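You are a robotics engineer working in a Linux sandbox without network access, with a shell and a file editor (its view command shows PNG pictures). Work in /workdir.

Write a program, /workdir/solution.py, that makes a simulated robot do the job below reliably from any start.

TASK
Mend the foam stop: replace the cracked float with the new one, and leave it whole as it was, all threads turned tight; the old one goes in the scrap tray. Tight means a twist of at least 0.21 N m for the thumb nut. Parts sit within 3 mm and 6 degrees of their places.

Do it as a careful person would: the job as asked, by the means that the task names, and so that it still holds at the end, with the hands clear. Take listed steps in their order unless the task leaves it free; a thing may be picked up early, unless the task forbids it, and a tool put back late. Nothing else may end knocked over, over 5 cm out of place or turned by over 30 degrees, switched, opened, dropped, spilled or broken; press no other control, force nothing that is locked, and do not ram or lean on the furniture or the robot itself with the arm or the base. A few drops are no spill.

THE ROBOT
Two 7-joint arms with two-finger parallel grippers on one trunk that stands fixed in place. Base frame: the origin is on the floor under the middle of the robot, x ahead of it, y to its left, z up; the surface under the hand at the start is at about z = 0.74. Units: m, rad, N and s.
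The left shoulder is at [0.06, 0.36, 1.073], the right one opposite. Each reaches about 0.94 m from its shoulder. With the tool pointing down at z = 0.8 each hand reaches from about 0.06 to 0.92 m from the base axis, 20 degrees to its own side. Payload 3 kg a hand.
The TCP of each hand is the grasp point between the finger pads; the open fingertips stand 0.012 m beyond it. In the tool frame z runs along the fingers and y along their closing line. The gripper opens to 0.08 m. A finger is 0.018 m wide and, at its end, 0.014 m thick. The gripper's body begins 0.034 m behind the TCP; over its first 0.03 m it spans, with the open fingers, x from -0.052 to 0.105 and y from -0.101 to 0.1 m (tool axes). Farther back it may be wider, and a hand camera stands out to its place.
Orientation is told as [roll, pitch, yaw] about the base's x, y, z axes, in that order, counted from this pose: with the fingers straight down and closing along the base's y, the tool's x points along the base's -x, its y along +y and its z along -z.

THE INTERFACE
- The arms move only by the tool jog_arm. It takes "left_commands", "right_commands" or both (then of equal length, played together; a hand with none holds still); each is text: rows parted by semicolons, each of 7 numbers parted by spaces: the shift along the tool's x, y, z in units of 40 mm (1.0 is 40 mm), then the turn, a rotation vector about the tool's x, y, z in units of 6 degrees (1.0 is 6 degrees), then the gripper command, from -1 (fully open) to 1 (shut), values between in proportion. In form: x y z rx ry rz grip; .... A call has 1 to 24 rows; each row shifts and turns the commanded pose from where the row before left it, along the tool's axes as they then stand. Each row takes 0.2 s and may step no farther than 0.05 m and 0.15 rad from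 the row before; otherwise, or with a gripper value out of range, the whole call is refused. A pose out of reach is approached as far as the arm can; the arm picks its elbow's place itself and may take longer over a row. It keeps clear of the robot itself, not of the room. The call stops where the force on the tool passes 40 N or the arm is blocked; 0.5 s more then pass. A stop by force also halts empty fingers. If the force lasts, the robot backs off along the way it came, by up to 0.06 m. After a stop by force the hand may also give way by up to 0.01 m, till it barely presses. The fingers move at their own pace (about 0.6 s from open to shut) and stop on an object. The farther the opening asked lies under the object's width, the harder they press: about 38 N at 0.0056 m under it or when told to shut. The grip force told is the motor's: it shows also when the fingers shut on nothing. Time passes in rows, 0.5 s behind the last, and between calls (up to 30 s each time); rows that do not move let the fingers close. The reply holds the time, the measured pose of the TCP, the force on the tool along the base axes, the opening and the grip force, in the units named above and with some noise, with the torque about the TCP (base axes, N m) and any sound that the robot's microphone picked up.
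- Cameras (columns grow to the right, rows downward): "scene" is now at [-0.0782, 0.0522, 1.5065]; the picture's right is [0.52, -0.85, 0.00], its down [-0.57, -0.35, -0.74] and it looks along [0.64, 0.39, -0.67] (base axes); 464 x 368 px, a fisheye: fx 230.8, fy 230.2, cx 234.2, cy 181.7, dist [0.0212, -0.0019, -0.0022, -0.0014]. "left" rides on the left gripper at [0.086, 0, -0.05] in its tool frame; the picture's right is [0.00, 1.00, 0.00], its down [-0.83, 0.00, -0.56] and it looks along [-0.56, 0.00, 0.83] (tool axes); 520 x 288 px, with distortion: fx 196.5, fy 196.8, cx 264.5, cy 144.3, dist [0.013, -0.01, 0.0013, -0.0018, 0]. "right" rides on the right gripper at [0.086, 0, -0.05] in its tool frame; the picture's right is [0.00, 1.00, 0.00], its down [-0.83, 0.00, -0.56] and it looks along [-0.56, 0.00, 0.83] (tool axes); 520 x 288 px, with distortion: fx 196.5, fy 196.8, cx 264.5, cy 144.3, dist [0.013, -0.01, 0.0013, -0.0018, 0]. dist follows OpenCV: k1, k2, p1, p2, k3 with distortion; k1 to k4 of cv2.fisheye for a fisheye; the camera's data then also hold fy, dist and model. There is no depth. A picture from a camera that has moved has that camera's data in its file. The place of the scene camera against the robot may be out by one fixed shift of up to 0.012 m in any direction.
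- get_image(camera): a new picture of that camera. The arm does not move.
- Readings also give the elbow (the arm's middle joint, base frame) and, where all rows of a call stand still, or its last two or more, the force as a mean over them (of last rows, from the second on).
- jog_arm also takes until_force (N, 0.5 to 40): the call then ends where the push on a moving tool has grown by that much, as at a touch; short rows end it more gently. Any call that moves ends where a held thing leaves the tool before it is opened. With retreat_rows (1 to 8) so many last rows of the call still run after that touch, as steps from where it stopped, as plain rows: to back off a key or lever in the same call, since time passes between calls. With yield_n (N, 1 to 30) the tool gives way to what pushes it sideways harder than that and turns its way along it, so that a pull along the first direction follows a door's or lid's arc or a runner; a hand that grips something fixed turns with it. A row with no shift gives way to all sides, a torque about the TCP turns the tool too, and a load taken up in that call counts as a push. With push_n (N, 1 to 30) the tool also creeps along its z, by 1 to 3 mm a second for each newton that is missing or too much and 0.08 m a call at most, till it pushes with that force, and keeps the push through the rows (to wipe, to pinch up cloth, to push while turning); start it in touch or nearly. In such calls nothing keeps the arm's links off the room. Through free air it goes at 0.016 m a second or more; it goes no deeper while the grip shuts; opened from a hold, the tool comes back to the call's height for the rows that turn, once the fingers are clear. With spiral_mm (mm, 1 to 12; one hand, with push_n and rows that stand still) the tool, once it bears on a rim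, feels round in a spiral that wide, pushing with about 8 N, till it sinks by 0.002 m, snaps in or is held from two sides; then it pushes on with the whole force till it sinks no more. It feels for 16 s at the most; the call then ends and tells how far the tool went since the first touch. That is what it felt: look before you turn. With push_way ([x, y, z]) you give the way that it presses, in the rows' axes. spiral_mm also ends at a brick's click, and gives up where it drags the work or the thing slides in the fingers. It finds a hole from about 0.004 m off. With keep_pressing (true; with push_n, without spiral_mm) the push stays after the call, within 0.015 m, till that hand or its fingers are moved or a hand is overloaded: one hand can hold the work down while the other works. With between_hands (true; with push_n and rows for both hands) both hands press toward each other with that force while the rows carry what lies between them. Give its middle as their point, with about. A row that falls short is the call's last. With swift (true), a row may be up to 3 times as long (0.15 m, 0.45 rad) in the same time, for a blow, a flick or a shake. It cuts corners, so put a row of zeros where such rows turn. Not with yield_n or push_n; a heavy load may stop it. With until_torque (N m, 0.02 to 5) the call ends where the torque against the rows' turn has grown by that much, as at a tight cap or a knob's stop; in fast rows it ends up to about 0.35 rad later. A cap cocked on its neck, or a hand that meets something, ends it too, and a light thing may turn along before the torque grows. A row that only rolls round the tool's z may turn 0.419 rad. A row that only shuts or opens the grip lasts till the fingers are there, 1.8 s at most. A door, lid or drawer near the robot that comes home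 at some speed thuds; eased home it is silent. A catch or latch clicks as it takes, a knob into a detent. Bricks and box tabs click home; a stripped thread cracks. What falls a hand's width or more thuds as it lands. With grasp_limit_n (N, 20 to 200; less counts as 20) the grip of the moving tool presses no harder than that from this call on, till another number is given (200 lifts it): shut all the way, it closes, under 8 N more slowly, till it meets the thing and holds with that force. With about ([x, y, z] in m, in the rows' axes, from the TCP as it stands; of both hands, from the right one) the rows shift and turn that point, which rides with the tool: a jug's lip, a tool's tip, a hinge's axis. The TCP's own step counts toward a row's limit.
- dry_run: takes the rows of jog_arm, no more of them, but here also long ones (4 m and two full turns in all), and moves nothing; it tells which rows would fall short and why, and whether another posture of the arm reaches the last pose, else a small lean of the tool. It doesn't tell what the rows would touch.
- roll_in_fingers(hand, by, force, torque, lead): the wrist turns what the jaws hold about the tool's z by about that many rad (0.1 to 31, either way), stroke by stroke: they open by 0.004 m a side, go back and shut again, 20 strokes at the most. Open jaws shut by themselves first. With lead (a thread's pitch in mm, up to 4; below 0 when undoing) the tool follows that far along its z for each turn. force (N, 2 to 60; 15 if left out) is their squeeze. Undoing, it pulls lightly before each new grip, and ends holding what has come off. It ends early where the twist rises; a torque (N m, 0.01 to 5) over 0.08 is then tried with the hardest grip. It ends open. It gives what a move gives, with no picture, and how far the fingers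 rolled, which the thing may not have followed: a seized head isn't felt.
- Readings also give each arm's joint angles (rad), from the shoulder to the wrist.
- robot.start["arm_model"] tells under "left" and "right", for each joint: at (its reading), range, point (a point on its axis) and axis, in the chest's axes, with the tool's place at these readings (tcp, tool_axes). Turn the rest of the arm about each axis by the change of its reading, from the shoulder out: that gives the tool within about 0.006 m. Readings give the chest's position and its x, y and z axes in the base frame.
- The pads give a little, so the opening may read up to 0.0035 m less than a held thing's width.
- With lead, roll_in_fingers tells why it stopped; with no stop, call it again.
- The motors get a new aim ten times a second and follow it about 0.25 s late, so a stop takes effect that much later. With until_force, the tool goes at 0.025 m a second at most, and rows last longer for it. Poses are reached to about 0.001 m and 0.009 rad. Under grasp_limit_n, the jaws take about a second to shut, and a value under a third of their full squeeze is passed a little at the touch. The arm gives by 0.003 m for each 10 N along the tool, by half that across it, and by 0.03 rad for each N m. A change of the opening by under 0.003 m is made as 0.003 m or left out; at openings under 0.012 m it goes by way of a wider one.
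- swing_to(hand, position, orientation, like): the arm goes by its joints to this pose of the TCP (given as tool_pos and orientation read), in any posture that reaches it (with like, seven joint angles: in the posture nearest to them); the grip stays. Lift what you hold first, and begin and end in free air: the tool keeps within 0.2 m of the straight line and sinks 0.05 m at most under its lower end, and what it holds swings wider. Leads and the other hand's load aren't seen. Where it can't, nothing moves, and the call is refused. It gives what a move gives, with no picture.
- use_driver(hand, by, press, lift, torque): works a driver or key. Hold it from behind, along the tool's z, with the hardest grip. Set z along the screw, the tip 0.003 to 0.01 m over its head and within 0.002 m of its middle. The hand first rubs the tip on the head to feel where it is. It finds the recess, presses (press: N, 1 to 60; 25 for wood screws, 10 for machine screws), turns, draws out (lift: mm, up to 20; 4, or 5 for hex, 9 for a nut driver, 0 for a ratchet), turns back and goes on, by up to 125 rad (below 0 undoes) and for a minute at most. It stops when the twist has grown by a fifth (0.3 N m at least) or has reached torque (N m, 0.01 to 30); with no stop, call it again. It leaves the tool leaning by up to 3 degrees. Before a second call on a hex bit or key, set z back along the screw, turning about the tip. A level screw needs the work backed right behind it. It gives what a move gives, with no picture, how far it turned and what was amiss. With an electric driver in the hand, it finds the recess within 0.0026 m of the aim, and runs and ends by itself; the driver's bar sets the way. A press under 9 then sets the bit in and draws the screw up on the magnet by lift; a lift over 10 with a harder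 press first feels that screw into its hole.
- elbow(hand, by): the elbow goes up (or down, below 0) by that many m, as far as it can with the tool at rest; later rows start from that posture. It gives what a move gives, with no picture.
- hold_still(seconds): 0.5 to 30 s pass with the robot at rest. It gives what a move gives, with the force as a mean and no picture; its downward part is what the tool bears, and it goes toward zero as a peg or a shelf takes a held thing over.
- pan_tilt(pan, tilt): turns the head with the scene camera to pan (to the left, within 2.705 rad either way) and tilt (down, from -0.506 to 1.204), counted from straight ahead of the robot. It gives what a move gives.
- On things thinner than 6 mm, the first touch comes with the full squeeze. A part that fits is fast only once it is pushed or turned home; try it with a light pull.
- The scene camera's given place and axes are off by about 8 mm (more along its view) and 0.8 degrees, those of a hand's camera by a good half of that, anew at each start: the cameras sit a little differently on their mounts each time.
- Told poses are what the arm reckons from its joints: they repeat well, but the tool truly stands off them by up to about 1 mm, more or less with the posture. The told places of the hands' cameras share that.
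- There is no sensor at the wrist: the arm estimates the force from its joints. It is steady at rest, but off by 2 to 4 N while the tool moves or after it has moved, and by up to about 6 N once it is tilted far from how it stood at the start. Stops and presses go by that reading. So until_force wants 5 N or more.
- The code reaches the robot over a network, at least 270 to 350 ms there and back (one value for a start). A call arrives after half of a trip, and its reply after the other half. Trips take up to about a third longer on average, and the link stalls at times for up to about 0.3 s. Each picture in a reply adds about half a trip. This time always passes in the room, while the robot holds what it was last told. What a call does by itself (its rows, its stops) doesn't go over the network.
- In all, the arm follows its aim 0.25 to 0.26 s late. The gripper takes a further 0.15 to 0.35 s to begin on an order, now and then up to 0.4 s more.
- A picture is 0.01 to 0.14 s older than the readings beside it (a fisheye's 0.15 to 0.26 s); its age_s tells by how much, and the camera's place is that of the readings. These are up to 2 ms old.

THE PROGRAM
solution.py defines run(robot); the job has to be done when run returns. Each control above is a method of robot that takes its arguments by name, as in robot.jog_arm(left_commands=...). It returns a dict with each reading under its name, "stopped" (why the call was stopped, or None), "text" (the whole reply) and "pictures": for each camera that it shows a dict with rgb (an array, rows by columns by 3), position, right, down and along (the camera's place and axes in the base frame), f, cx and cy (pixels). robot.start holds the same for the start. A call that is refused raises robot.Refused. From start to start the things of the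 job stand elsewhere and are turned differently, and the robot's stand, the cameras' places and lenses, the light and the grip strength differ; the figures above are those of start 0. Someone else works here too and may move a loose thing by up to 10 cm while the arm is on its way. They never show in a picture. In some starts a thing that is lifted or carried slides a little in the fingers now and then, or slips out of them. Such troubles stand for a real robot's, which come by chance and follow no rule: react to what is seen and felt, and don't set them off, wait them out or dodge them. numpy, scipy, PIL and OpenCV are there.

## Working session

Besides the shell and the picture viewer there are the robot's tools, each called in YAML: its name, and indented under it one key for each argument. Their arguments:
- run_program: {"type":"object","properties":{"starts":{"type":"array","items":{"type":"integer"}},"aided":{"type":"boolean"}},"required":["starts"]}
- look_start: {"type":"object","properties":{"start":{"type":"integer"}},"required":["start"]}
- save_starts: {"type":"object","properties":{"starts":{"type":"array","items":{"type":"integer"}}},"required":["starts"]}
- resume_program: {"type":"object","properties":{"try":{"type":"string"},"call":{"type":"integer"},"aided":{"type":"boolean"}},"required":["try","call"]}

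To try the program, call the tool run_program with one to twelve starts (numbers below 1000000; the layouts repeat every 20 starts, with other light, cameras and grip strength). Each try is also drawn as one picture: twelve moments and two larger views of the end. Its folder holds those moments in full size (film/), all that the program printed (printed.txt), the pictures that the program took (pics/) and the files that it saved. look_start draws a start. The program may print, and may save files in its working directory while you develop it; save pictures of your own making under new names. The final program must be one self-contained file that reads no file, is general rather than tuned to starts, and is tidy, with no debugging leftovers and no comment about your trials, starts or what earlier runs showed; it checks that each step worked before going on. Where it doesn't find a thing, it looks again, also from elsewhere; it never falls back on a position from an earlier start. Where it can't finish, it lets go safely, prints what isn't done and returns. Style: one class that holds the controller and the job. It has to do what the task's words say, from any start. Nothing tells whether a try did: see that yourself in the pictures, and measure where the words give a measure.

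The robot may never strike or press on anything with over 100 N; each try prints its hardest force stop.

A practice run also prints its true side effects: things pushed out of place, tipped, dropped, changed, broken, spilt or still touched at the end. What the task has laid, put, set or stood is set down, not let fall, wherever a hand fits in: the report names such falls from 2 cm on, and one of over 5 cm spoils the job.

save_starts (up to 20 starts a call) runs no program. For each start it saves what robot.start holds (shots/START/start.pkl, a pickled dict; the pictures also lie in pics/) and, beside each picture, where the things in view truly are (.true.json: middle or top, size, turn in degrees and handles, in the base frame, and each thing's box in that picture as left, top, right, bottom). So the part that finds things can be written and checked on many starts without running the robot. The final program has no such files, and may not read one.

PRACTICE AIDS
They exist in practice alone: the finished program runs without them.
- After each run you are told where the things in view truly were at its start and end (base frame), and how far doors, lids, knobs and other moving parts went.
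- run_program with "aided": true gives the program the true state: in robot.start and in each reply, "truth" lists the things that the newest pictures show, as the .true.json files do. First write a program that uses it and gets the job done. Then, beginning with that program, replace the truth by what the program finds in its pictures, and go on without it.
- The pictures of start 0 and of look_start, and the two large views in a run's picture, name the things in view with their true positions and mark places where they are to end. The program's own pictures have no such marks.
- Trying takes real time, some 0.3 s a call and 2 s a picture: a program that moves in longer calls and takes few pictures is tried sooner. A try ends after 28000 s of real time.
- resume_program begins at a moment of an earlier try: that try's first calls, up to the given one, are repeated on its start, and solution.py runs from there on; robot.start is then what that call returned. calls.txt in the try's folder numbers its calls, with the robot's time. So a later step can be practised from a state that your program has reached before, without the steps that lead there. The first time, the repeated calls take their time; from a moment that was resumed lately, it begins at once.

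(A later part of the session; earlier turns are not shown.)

View /workdir/pics/a.png

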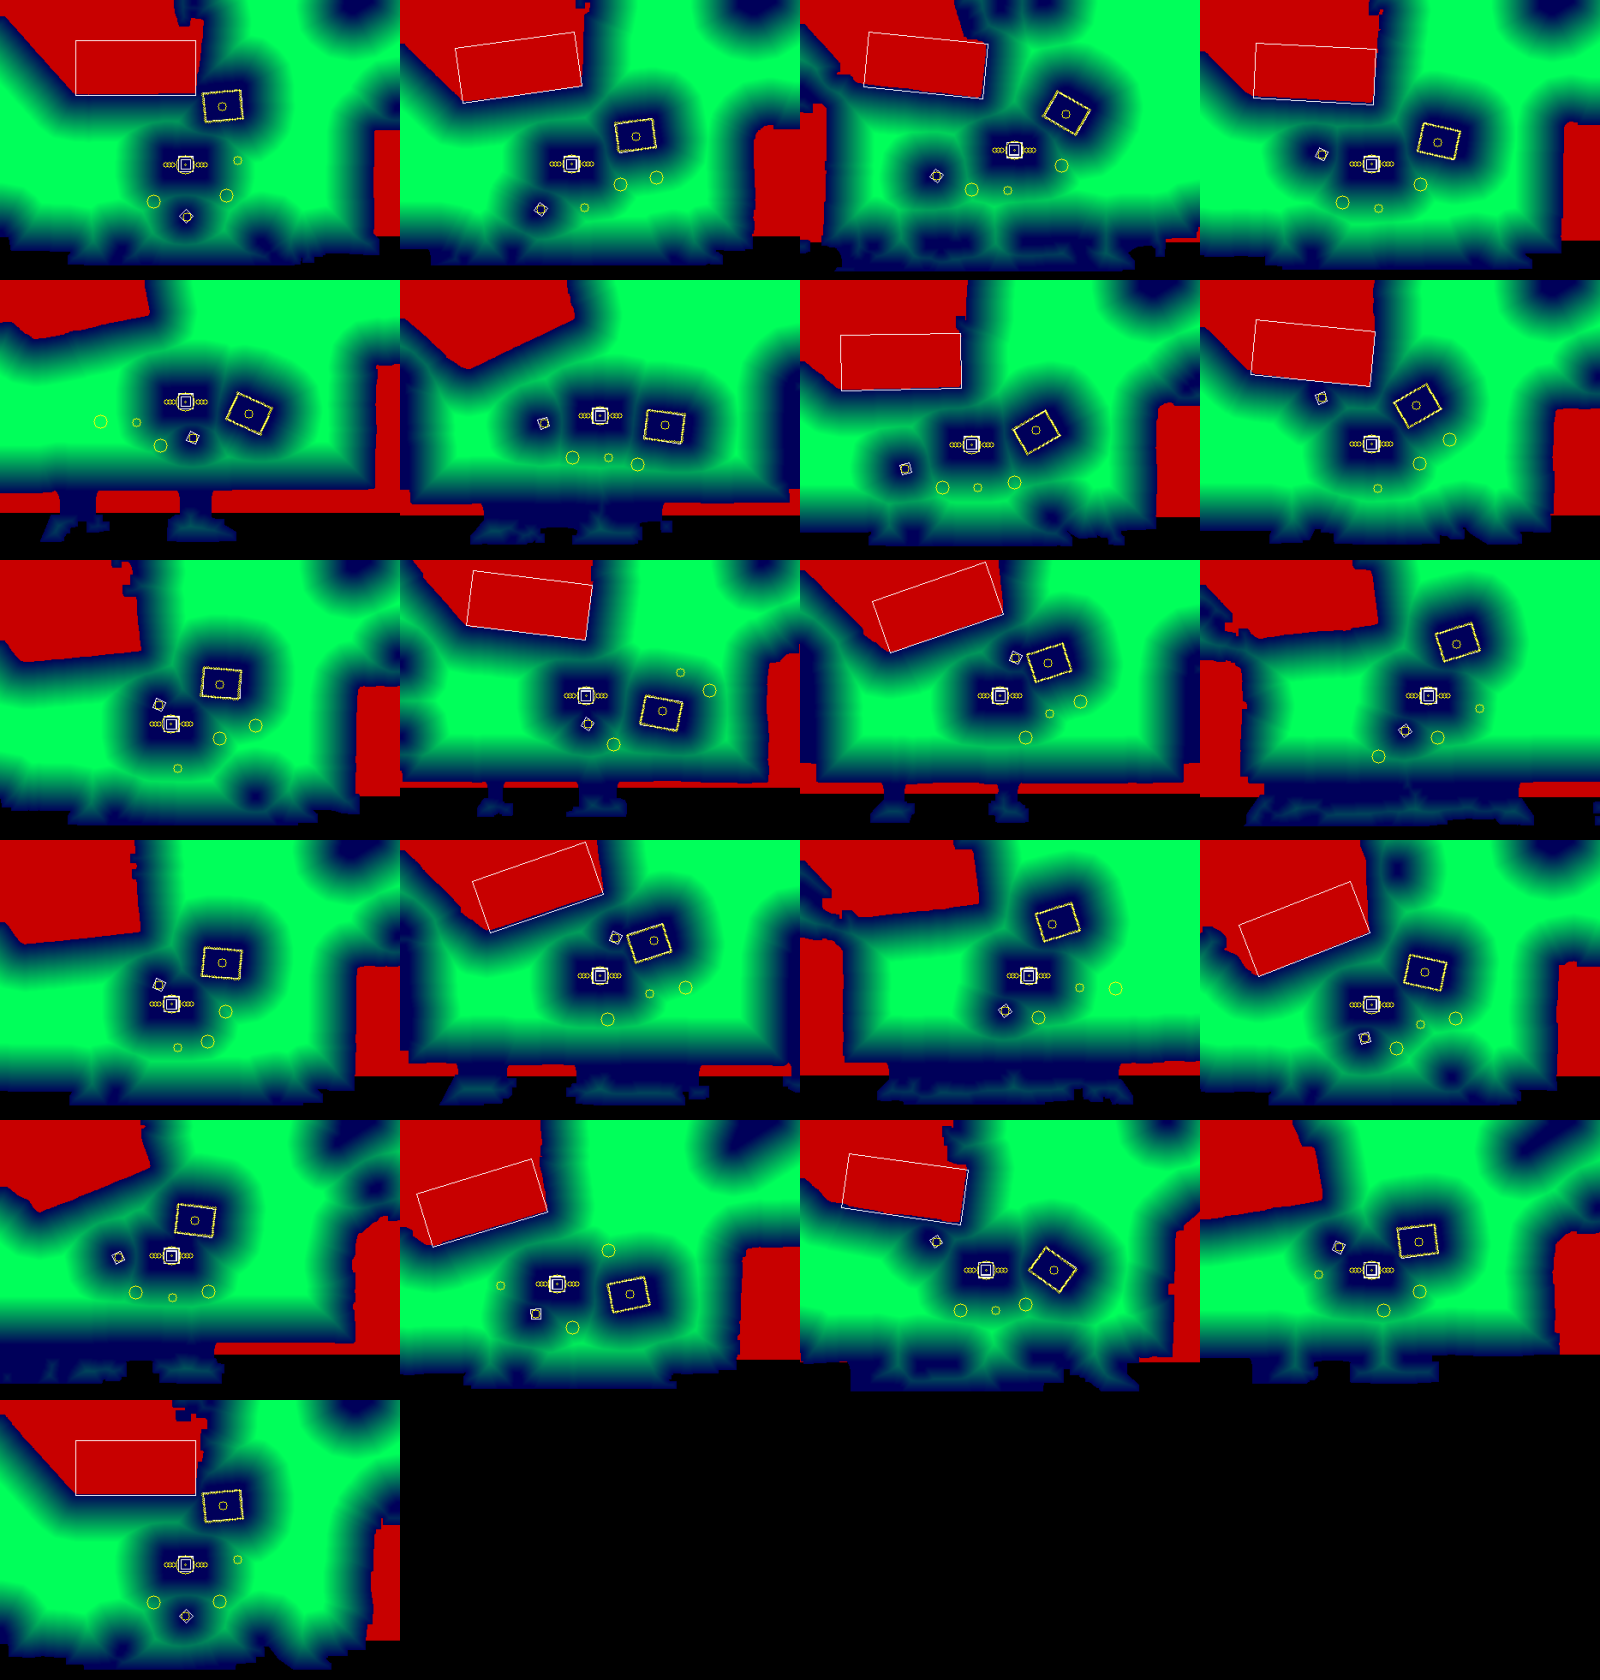

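```bash
cd /workdir/dev; wc -l main.py; cat t36.py; sed -n 1,330p main.py
```

```text
1169 main.py
from off import *
ims=[]
for run in [r for r in runs('023_*')+runs('016_*') if glob.glob(f'/workdir/runs/{r}/step6.pkl')]:
    L=looks(run); j=J(run,6); l1=[l for l in L if l['step']==1]
    j.map_table([LV(l) for l in l1]); T=l1[-1]['truth']
    if not j.parts['new']: continue
    P=sorted(j.grasps('new',True),key=lambda p:p[0]); c,h,p=P[0]; o=j.obstacles(); o[gap(o,j.parts['new'].centre)<0.03,2]=0
    print(run,len(P),'%.2f'%c,h,p.round(2),j.clearance(h,p[None],o).round(3))
    ims.append(cv2.resize(mapim(j,T),(400,280),interpolation=cv2.INTER_AREA))
mont(ims,4)
"""Mends the foam stop: the thumb nut, the head and the sight tube come off, the cracked float goes into
the scrap tray, the new float goes onto the rod, and the rest goes back with the nut turned tight.

The hand cameras are calibrated on the nut; parts are found by fitting the edges of their turned shapes
to the pictures. A hand's pose is [x, y, z, roll, tilt, yaw], as the robot reads it.
"""
from functools import cache
from itertools import product
from types import SimpleNamespace

import cv2
import numpy as np
from scipy.spatial.transform import Rotation

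UP = np.array([0.0, 0.0, 1.0])
SIDE = {"left": 1, "right": -1}
SHOULDER = {hand: np.array([0.06, 0.36 * side]) for hand, side in SIDE.items()}
SHOULDER_HEIGHT, UPPER_ARM, FOREARM, WRIST_OFFSET, HAND_LENGTH = 1.073, 0.327, 0.393, 0.088, 0.207
WRIST_TURNS = np.radians(np.arange(-105, 196, 15))  # yaw of the right hand against its arm; the left is mirrored
TILT, BACK_TILT = 0.87, -0.45  # how far a hand can lean either way at the table; TILT takes the palm past the rod
HOVER = 0.085  # height over a grip from which a part is looked at
WOOD = (0.32, 0.38)  # the table's colour, to which pictures are balanced: log of red over green, and of green over blue
FAINT = 0.23  # share of its edges by which a part counts as seen where it is known to be


def turned_part(label, sections, seat, tilt, rise, plain, reversible):
    """A round part: its half sections (radius and height in mm, anticlockwise), the height of its middle
    over the table when fitted, the hand's tilt and height over that middle for fitting it, and the share
    of its edges by which it counts as seen anywhere."""
    sections = np.array(sections, float) / 1000
    return SimpleNamespace(label=label, sections=sections, radius=sections[..., 0].max(), half=sections[..., 1].max(),
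                           seat=seat, tilt=tilt, rise=rise, plain=plain, reversible=reversible)


NUT = [[(4.2, -10), (9, -10), (9, -3.7), (16.4, -3.7), (16.4, 10), (4.2, 10)]]
HEAD = [[(4.3, -13), (18, -13), (18, -3.2), (26.6, -3.2), (26.5, 13), (4.3, 13)]]
TUBE = [[(21.9, h), (25.3, h), (25.3, h + 1.4), (21.9, h + 1.4)] for h in (-40, 38.6)]  # its two frosted rims
FLOAT = [[(4.8, -17.2), (6.6, -19), (12, -19), (17, -13.8), (17, 13.8), (12, 19), (6.6, 19), (4.8, 17.2)]]
PARTS = {
    "nut": turned_part("thumb nut", NUT, 0.153, 0.0, 0.005, 0.35, False),
    "head": turned_part("chamber head", HEAD, 0.130, 0.0, 0.003, 0.45, False),
    "tube": turned_part("sight tube", TUBE, 0.085, TILT, 0.024, 0.46, True),
    "old": turned_part("cracked float", FLOAT, 0.072, TILT, 0.008, 0.4, True),
    "new": turned_part("new float", FLOAT, 0.072, TILT, 0.007, 0.35, True),
}
ROD_TOP, THREAD, PITCH_MM, TIGHT = 0.157, 0.007, 1.25, 0.21  # THREAD: the nut's travel from loose to home
PLATE, TRAY, TRAY_HEIGHT, TRAY_FLOOR = (0.14, 0.10), (0.13, 0.10), 0.028, 0.004
TALL, TALL_LEAN = 0.28, 0.28  # height granted to the leaflet, and the slope by which its face leans away at least

CELL = 0.003
GRID = np.stack(np.meshgrid(np.arange(0.12, 1.1, CELL), np.arange(-0.7, 0.7, CELL), indexing="ij"), axis=-1)


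# Geometry

def unit(vectors):
    return vectors / np.maximum(np.linalg.norm(vectors, axis=-1, keepdims=True), 1e-12)


def ramp(x, zero, one):
    return np.clip((x - zero) / (one - zero), 0.0, 1.0)


def wrap(angle):
    return (angle + np.pi) % (2 * np.pi) - np.pi


def level(angle):
    """Level unit vectors with these headings."""
    return np.stack([np.cos(angle), np.sin(angle), np.zeros_like(angle)], axis=-1)


def heading(vector):
    return np.arctan2(vector[1], vector[0])


def gap(a, b):
    """Distance as seen from above."""
    return np.linalg.norm(a[..., :2] - b[..., :2], axis=-1)


def circle(radius, height, count):
    return radius * level(np.linspace(0, 2 * np.pi, count, endpoint=False)) + height * UP


def turn(vector):
    return cv2.Rodrigues(np.asarray(vector, float))[0]


def frame_of(axis):
    """Axes (columns) whose third is `axis`."""
    x = unit(np.cross([0.0, 1.0, 0.0] if abs(axis[1]) < 0.9 else [1.0, 0.0, 0.0], axis))
    return np.column_stack([x, np.cross(axis, x), axis])


def tool_axes(pose):
    return Rotation.from_euler("xyz", pose[..., 3:]).as_matrix() * [-1, 1, -1]


def shifted(pose, shift):
    return pose + np.r_[shift, 0, 0, 0]


def half_height(name, axis):
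    """Half the height that a part takes up with its axis this way."""
    kind = PARTS[name]
    return kind.half * abs(axis[2]) + kind.radius * np.hypot(axis[0], axis[1])


def same_way(name, axis, other):
    return (abs(axis @ other) if PARTS[name].reversible else axis @ other) > 0.96


def resting_axes(name):
    """The ways a part can rest on the table: on an end, or on its side at some heading."""
    if PARTS[name].reversible:
        return [UP, *level(np.radians(np.arange(0, 180, 20)))]
    return [UP, -UP, *level(np.radians(np.arange(0, 360, 30)))]


def gripped(axis):
    """The axis, in the tool's axes, into which closing fingers turn a part: along their line or across it."""
    return unit(axis * ([0, 1, 0] if abs(axis[1]) > 0.7 else [1, 0, 1]))


def lean(name, axis, tilts):
    """How far from upright a part is that has this axis in a tool of those tilts."""
    up = np.sin(tilts) * axis[0] - np.cos(tilts) * axis[2]
    return np.arccos(np.clip(np.abs(up) if PARTS[name].reversible else up, -1, 1))


def resting_tilt(name, axis):
    """For a part with this axis in the tool's axes: the tilt at which it is set down most nearly upright,
    and the quarter turns that it then still lacks, plus the angle by which it has to settle."""
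    tilts = np.linspace(BACK_TILT, TILT, 133)
    leans = lean(name, axis, tilts)
    quarters = np.round(leans / (np.pi / 2))
    settle = np.abs(leans - quarters * np.pi / 2)
    lack = quarters + settle + 3 * (settle > 0.4) + 0.001 * np.abs(tilts)
    return tilts[lack.argmin()], lack.min()


def sweep(profile, ys):
    """Points every few millimetres along a profile in the tool's x and z, repeated at each y."""
    corners = np.array(profile)
    return [(x, y, z) for a, b in zip(corners, corners[1:])
            for x, z in np.linspace(a, b, int(np.linalg.norm(b - a) / 0.008) + 2) for y in ys]


def hand_points(opening):
    """Points on the fingers, the palm, its socket and the camera, in the tool's axes."""
    fingers = [(x, side * (opening / 2 + y), z) for x in (-0.009, 0, 0.009) for side in (-1, 1)
               for y, z in ((0, 0.012), (0.007, 0.012), (0.014, 0.012), (0.02, -0.012))]
    half = [(0.02, -0.034), (0.032, -0.044), (0.032, -0.095)]
    palm = sweep([(-x, z) for x, z in half[::-1]] + half, np.linspace(-0.101, 0.101, 15))
    socket = sweep([(-0.038, -0.045), (-0.052, -0.045), (-0.052, -0.09)], (-0.018, -0.006, 0.006, 0.018))
    camera = sweep([(0.055, -0.07), (0.072, -0.04), (0.112, -0.04), (0.112, -0.085)], (-0.018, 0, 0.018))
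    return np.vstack([fingers, palm, socket, camera])


def arm_spheres(hand, poses):
    """Spheres around the wrist and the forearm, the elbow being up: their middles for each pose, and their radii."""
    along, shoulder = tool_axes(poses)[..., 2], np.r_[SHOULDER[hand], SHOULDER_HEIGHT]
    wrist = hub = poses[:, :3] - HAND_LENGTH * along
    for _ in range(3):
        span = np.linalg.norm(wrist - shoulder, axis=1, keepdims=True)
        out = (wrist - shoulder) / span
        way = np.clip((span ** 2 + UPPER_ARM ** 2 - FOREARM ** 2) / (2 * span), -UPPER_ARM, UPPER_ARM)
        elbow = shoulder + way * out + np.sqrt(UPPER_ARM ** 2 - way ** 2) * unit(UP - out[:, 2:] * out)
        back = unit(elbow - wrist)
        side = unit(np.cross(along, back))
        wrist = hub + WRIST_OFFSET * np.cross(side, along)
    spheres = [(hub + way * along, radius) for way, radius in ((0.07, 0.068), (0.01, 0.068), (-0.04, 0.058))]
    spheres += [(wrist + way * back + aside * side, radius) for way, aside, radius in (
        (0, 0, 0.06), (0, 0.075, 0.06), (0.08, 0.085, 0.05), (0.16, 0.06, 0.065), (0.24, 0.01, 0.075), (0.35, 0, 0.08))]
    return np.stack([middle for middle, _ in spheres], axis=1), np.array([radius for _, radius in spheres])


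def strain(hand, pose):
    """A rough measure of how awkward a pose is for the arm: stretched, folded, or with the wrist bent or wound."""
    along = tool_axes(pose)[:, 2]
    wrist = pose[:2] - HAND_LENGTH * along[:2] - SHOULDER[hand]
    wound = SIDE[hand] * (heading(pose[:2] - SHOULDER[hand]) - pose[5])
    return (((np.linalg.norm(wrist) - 0.54) / 0.23) ** 4 + ((wound - 0.8) / 2.9) ** 4
            + 8 * max(along[:2] @ unit(wrist) - 0.3, 0) ** 2)


# Pictures

def make_view(picture, pose, opening):
    """A hand camera's picture, with that hand's pose and opening and a colour cue (0 to 1) for each thing."""
    rgb = picture["rgb"].astype(np.float32)
    soft = cv2.GaussianBlur(rgb, (0, 0), 0.8)
    log = np.log(soft + 8)
    a, b, value = log[..., 0] - log[..., 1], log[..., 1] - log[..., 2], soft.max(axis=2)
    warm = (a + b > 0.2) & (np.abs(a - b) < 0.25)
    shade = np.ones_like(value)
    if warm.mean() > 0.1:
        a, b = a + WOOD[0] - np.median(a[warm]), b + WOOD[1] - np.median(b[warm])
        shade = value / np.median(value[warm])
    lit_cork = ramp(b - a, -0.14, 0.21) * ramp(a + b, 0.2, 0.35) * ramp(np.minimum(a, b - 0.1), 0.5, 0.4)
    shaded_cork = ramp(a, 0.35, 0.45) * ramp(b, 0.3, 0.42) * ramp(b, 0.75, 0.65) * ramp(shade, 0.95, 0.75)
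    grey = ramp(a, 0.28, 0.14) * ramp(a + b, -0.6, -0.35)
    streak = ramp(cv2.morphologyEx(log.min(axis=2), cv2.MORPH_TOPHAT, np.ones((17, 17), np.uint8)), 0.2, 0.55)
    cues = {
        "wood": ramp(a + b, 0.25, 0.4) * ramp(np.abs(a - b), 0.25, 0.17) * ramp(a + b, 1.1, 0.95),
        "tray": ramp(a - b, 0.3, 0.5) * ramp(a, 0.45, 0.6),
        "nut": ramp(-(a + b), 0.25, 0.6),
        "head": grey * ramp(value, 225, 190),
        "rims": grey * streak,
        "tube": grey * (0.6 + 0.4 * streak),
        "old": np.maximum(lit_cork, shaded_cork),
        "new": ramp(a + b, 0.78, 0.98) * ramp(b - 0.5 * a, 0.0, 0.12) * ramp(a, 0.36, 0.44) * ramp(value, 50, 90),
    }
    return SimpleNamespace(
        lab=cv2.cvtColor(cv2.GaussianBlur(rgb, (0, 0), 0.6) / 255, cv2.COLOR_RGB2Lab), cues=cues,
        eye=np.array(picture["position"], float),
        axes=np.array([picture["right"], picture["down"], picture["along"]], float),
        focal=np.array([picture["f"], picture["fy"]]), middle=np.array([picture["cx"], picture["cy"]]),
        dist=np.array(picture["dist"], float), tcp=pose[:3], tool=tool_axes(pose), opening=opening)


def remount(view, error):
    """The view with its camera shifted by error[:3] and turned by error[3:], in its own axes."""
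    return SimpleNamespace(**{**vars(view), "eye": view.eye + error[:3] @ view.axes,
                              "axes": turn(error[3:]) @ view.axes})


def project(view, points):
    """Pixels of points in the base frame; far outside the picture for what the lens does not cover."""
    q = (points - view.eye) @ view.axes.T
    depth = np.maximum(q[..., 2], 1e-6)
    x, y = q[..., 0] / depth, q[..., 1] / depth
    r2 = np.minimum(x * x + y * y, 4.0)
    k1, k2, p1, p2, k3 = view.dist
    gain = 1 + r2 * (k1 + r2 * (k2 + r2 * k3))
    bent = np.stack([x * gain + 2 * p1 * x * y + p2 * (r2 + 2 * x * x),
                     y * gain + p1 * (r2 + 2 * y * y) + 2 * p2 * x * y], axis=-1)
    return np.where((r2 < 4.0)[..., None], bent * view.focal + view.middle, -1e3)


def sample(image, pixels):
    at = pixels.astype(np.float32)
    return cv2.remap(image, at[..., 0], at[..., 1], cv2.INTER_LINEAR, borderMode=cv2.BORDER_REPLICATE)


def in_sight(view, points):
    """The points' pixels, and which of them lie in the picture and are not hidden by the hand's own fingers."""
    pixels = project(view, points)
    height, width = view.lab.shape[:2]
    seen = np.all((pixels > 1) & (pixels < [width - 2, height - 2]), axis=-1)
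    eye = (view.eye - view.tcp) @ view.tool
    ray = (points - view.eye) @ view.tool
    for x in (0.011, -0.011):
        share = (x - eye[0]) / np.minimum(ray[..., 0], -1e-6)
        y, z = np.abs(eye[1] + share * ray[..., 1]) - view.opening / 2, eye[2] + share * ray[..., 2]
        seen &= ~((share < 1) & (z < 0.014) & (y > -0.001) & (y < 0.02 + np.maximum(-z, 0)))
    return pixels, seen


def plan_view(view, cue, height):
    """A cue as it lies on the grid at this height, 0 where that is out of sight, and the cells in sight."""
    pixels, seen = in_sight(view, np.dstack([GRID, np.full(GRID.shape[:2], height)]))
    return sample(cue, pixels) * seen, seen


def blobs(plan, radius):
    """High where a patch of about that radius stands out on the grid."""
    return cv2.GaussianBlur(plan, (0, 0), 0.75 * radius / CELL) - cv2.GaussianBlur(plan, (0, 0), 1.9 * radius / CELL)


def peaks(plan, least, count):
    """The cells of the highest peaks on the grid, highest first."""
    cells = np.argwhere((plan > least) & (plan == cv2.dilate(plan, np.ones((11, 11), np.uint8))))
    return sorted(map(tuple, cells), key=lambda cell: -plan[cell])[:count]


def match_rectangle(plan, size, allowed):
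    """The rectangle, centred on an allowed cell, where `plan` is most positive inside and most negative
    just outside: how well it matches (up to 1), its middle and its heading."""
    steps = np.arange(-36, 37) * CELL
    offsets = np.stack(np.meshgrid(steps, steps, indexing="ij"), axis=-1)
    best = (-1.0, None, None)
    for angle in np.radians(np.arange(0, 180, 6)):
        beyond = np.max(np.abs(offsets @ turn(angle * UP)[:2, :2]) - np.array(size) / 2, axis=-1)
        kernel = (beyond < 0) * 1.0 - ((beyond > 0) & (beyond < 0.02))
        match = cv2.filter2D(plan, -1, kernel / np.abs(kernel).sum(), borderType=cv2.BORDER_CONSTANT) * allowed
        if match.max() > best[0]:
            best = (match.max(), GRID[np.unravel_index(match.argmax(), match.shape)], angle)
    return best


def inside_section(section, points):
    """Which points (in the part's axes) lie in the solid that the section sweeps."""
    r, h = np.hypot(points[..., 0], points[..., 1]), points[..., 2]
    inside = np.zeros(r.shape, bool)
    for (r0, h0), (r1, h1) in zip(section, np.roll(section, -1, axis=0)):
        if h0 != h1:
            inside ^= ((h0 > h) != (h1 > h)) & (r < r0 + (h - h0) * (r1 - r0) / (h1 - h0))
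    return inside


def edge_points(name, eye, focal):
    """Edges of a part as seen from `eye`, in the part's axes: points, outward directions, the steps from
    point to point, and which of them lie on its outline."""
    kind, opaque, edges = PARTS[name], name != "tube", []
    spacing = max(2.0 * np.linalg.norm(eye) / focal, 0.0012)

    def flank(r, h, side):
        normal = unit(np.array([side[1], -side[0]]))
        cosine = (r - normal[1] / normal[0] * (eye[2] - h)) / max(np.hypot(*eye[:2]), 1e-9)
        for sign in (1, -1) if abs(cosine) < 1 else ():
            radial = level(heading(eye) + sign * np.arccos(cosine))
            along, count = side[0] * radial + side[1] * UP, int(np.linalg.norm(side) / spacing) + 1
            line = r * radial + h * UP + (np.arange(count) + 0.5)[:, None] / count * along
            face = normal[0] * radial + normal[1] * UP
            edges.append([line, 0 * line + face, 0 * line + along / count, np.ones(count, bool)])

    for section in kind.sections:
        sides = np.roll(section, -1, axis=0) - section
        normals = unit(np.column_stack([sides[:, 1], -sides[:, 0]]))
        for i, (r, h) in enumerate(section):
            if sides[i - 1, 0] * sides[i, 1] > sides[i - 1, 1] * sides[i, 0]:
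                radial = circle(1, 0, int(2 * np.pi * r / spacing) + 6)
                ring = r * radial + h * UP
                faces = [n[0] * radial + n[1] * UP for n in (normals[i - 1], normals[i])]
                facing = sum(np.sum(face * (eye - ring), axis=1) > 0 for face in faces)
                keep = facing >= 1 if opaque else facing == 1
                steps = np.cross(UP, radial) * 2 * np.pi * r / len(ring)
                edges.append([a[keep] for a in (ring, sum(faces), steps, (facing == 1) & (r > 0.008))])
```

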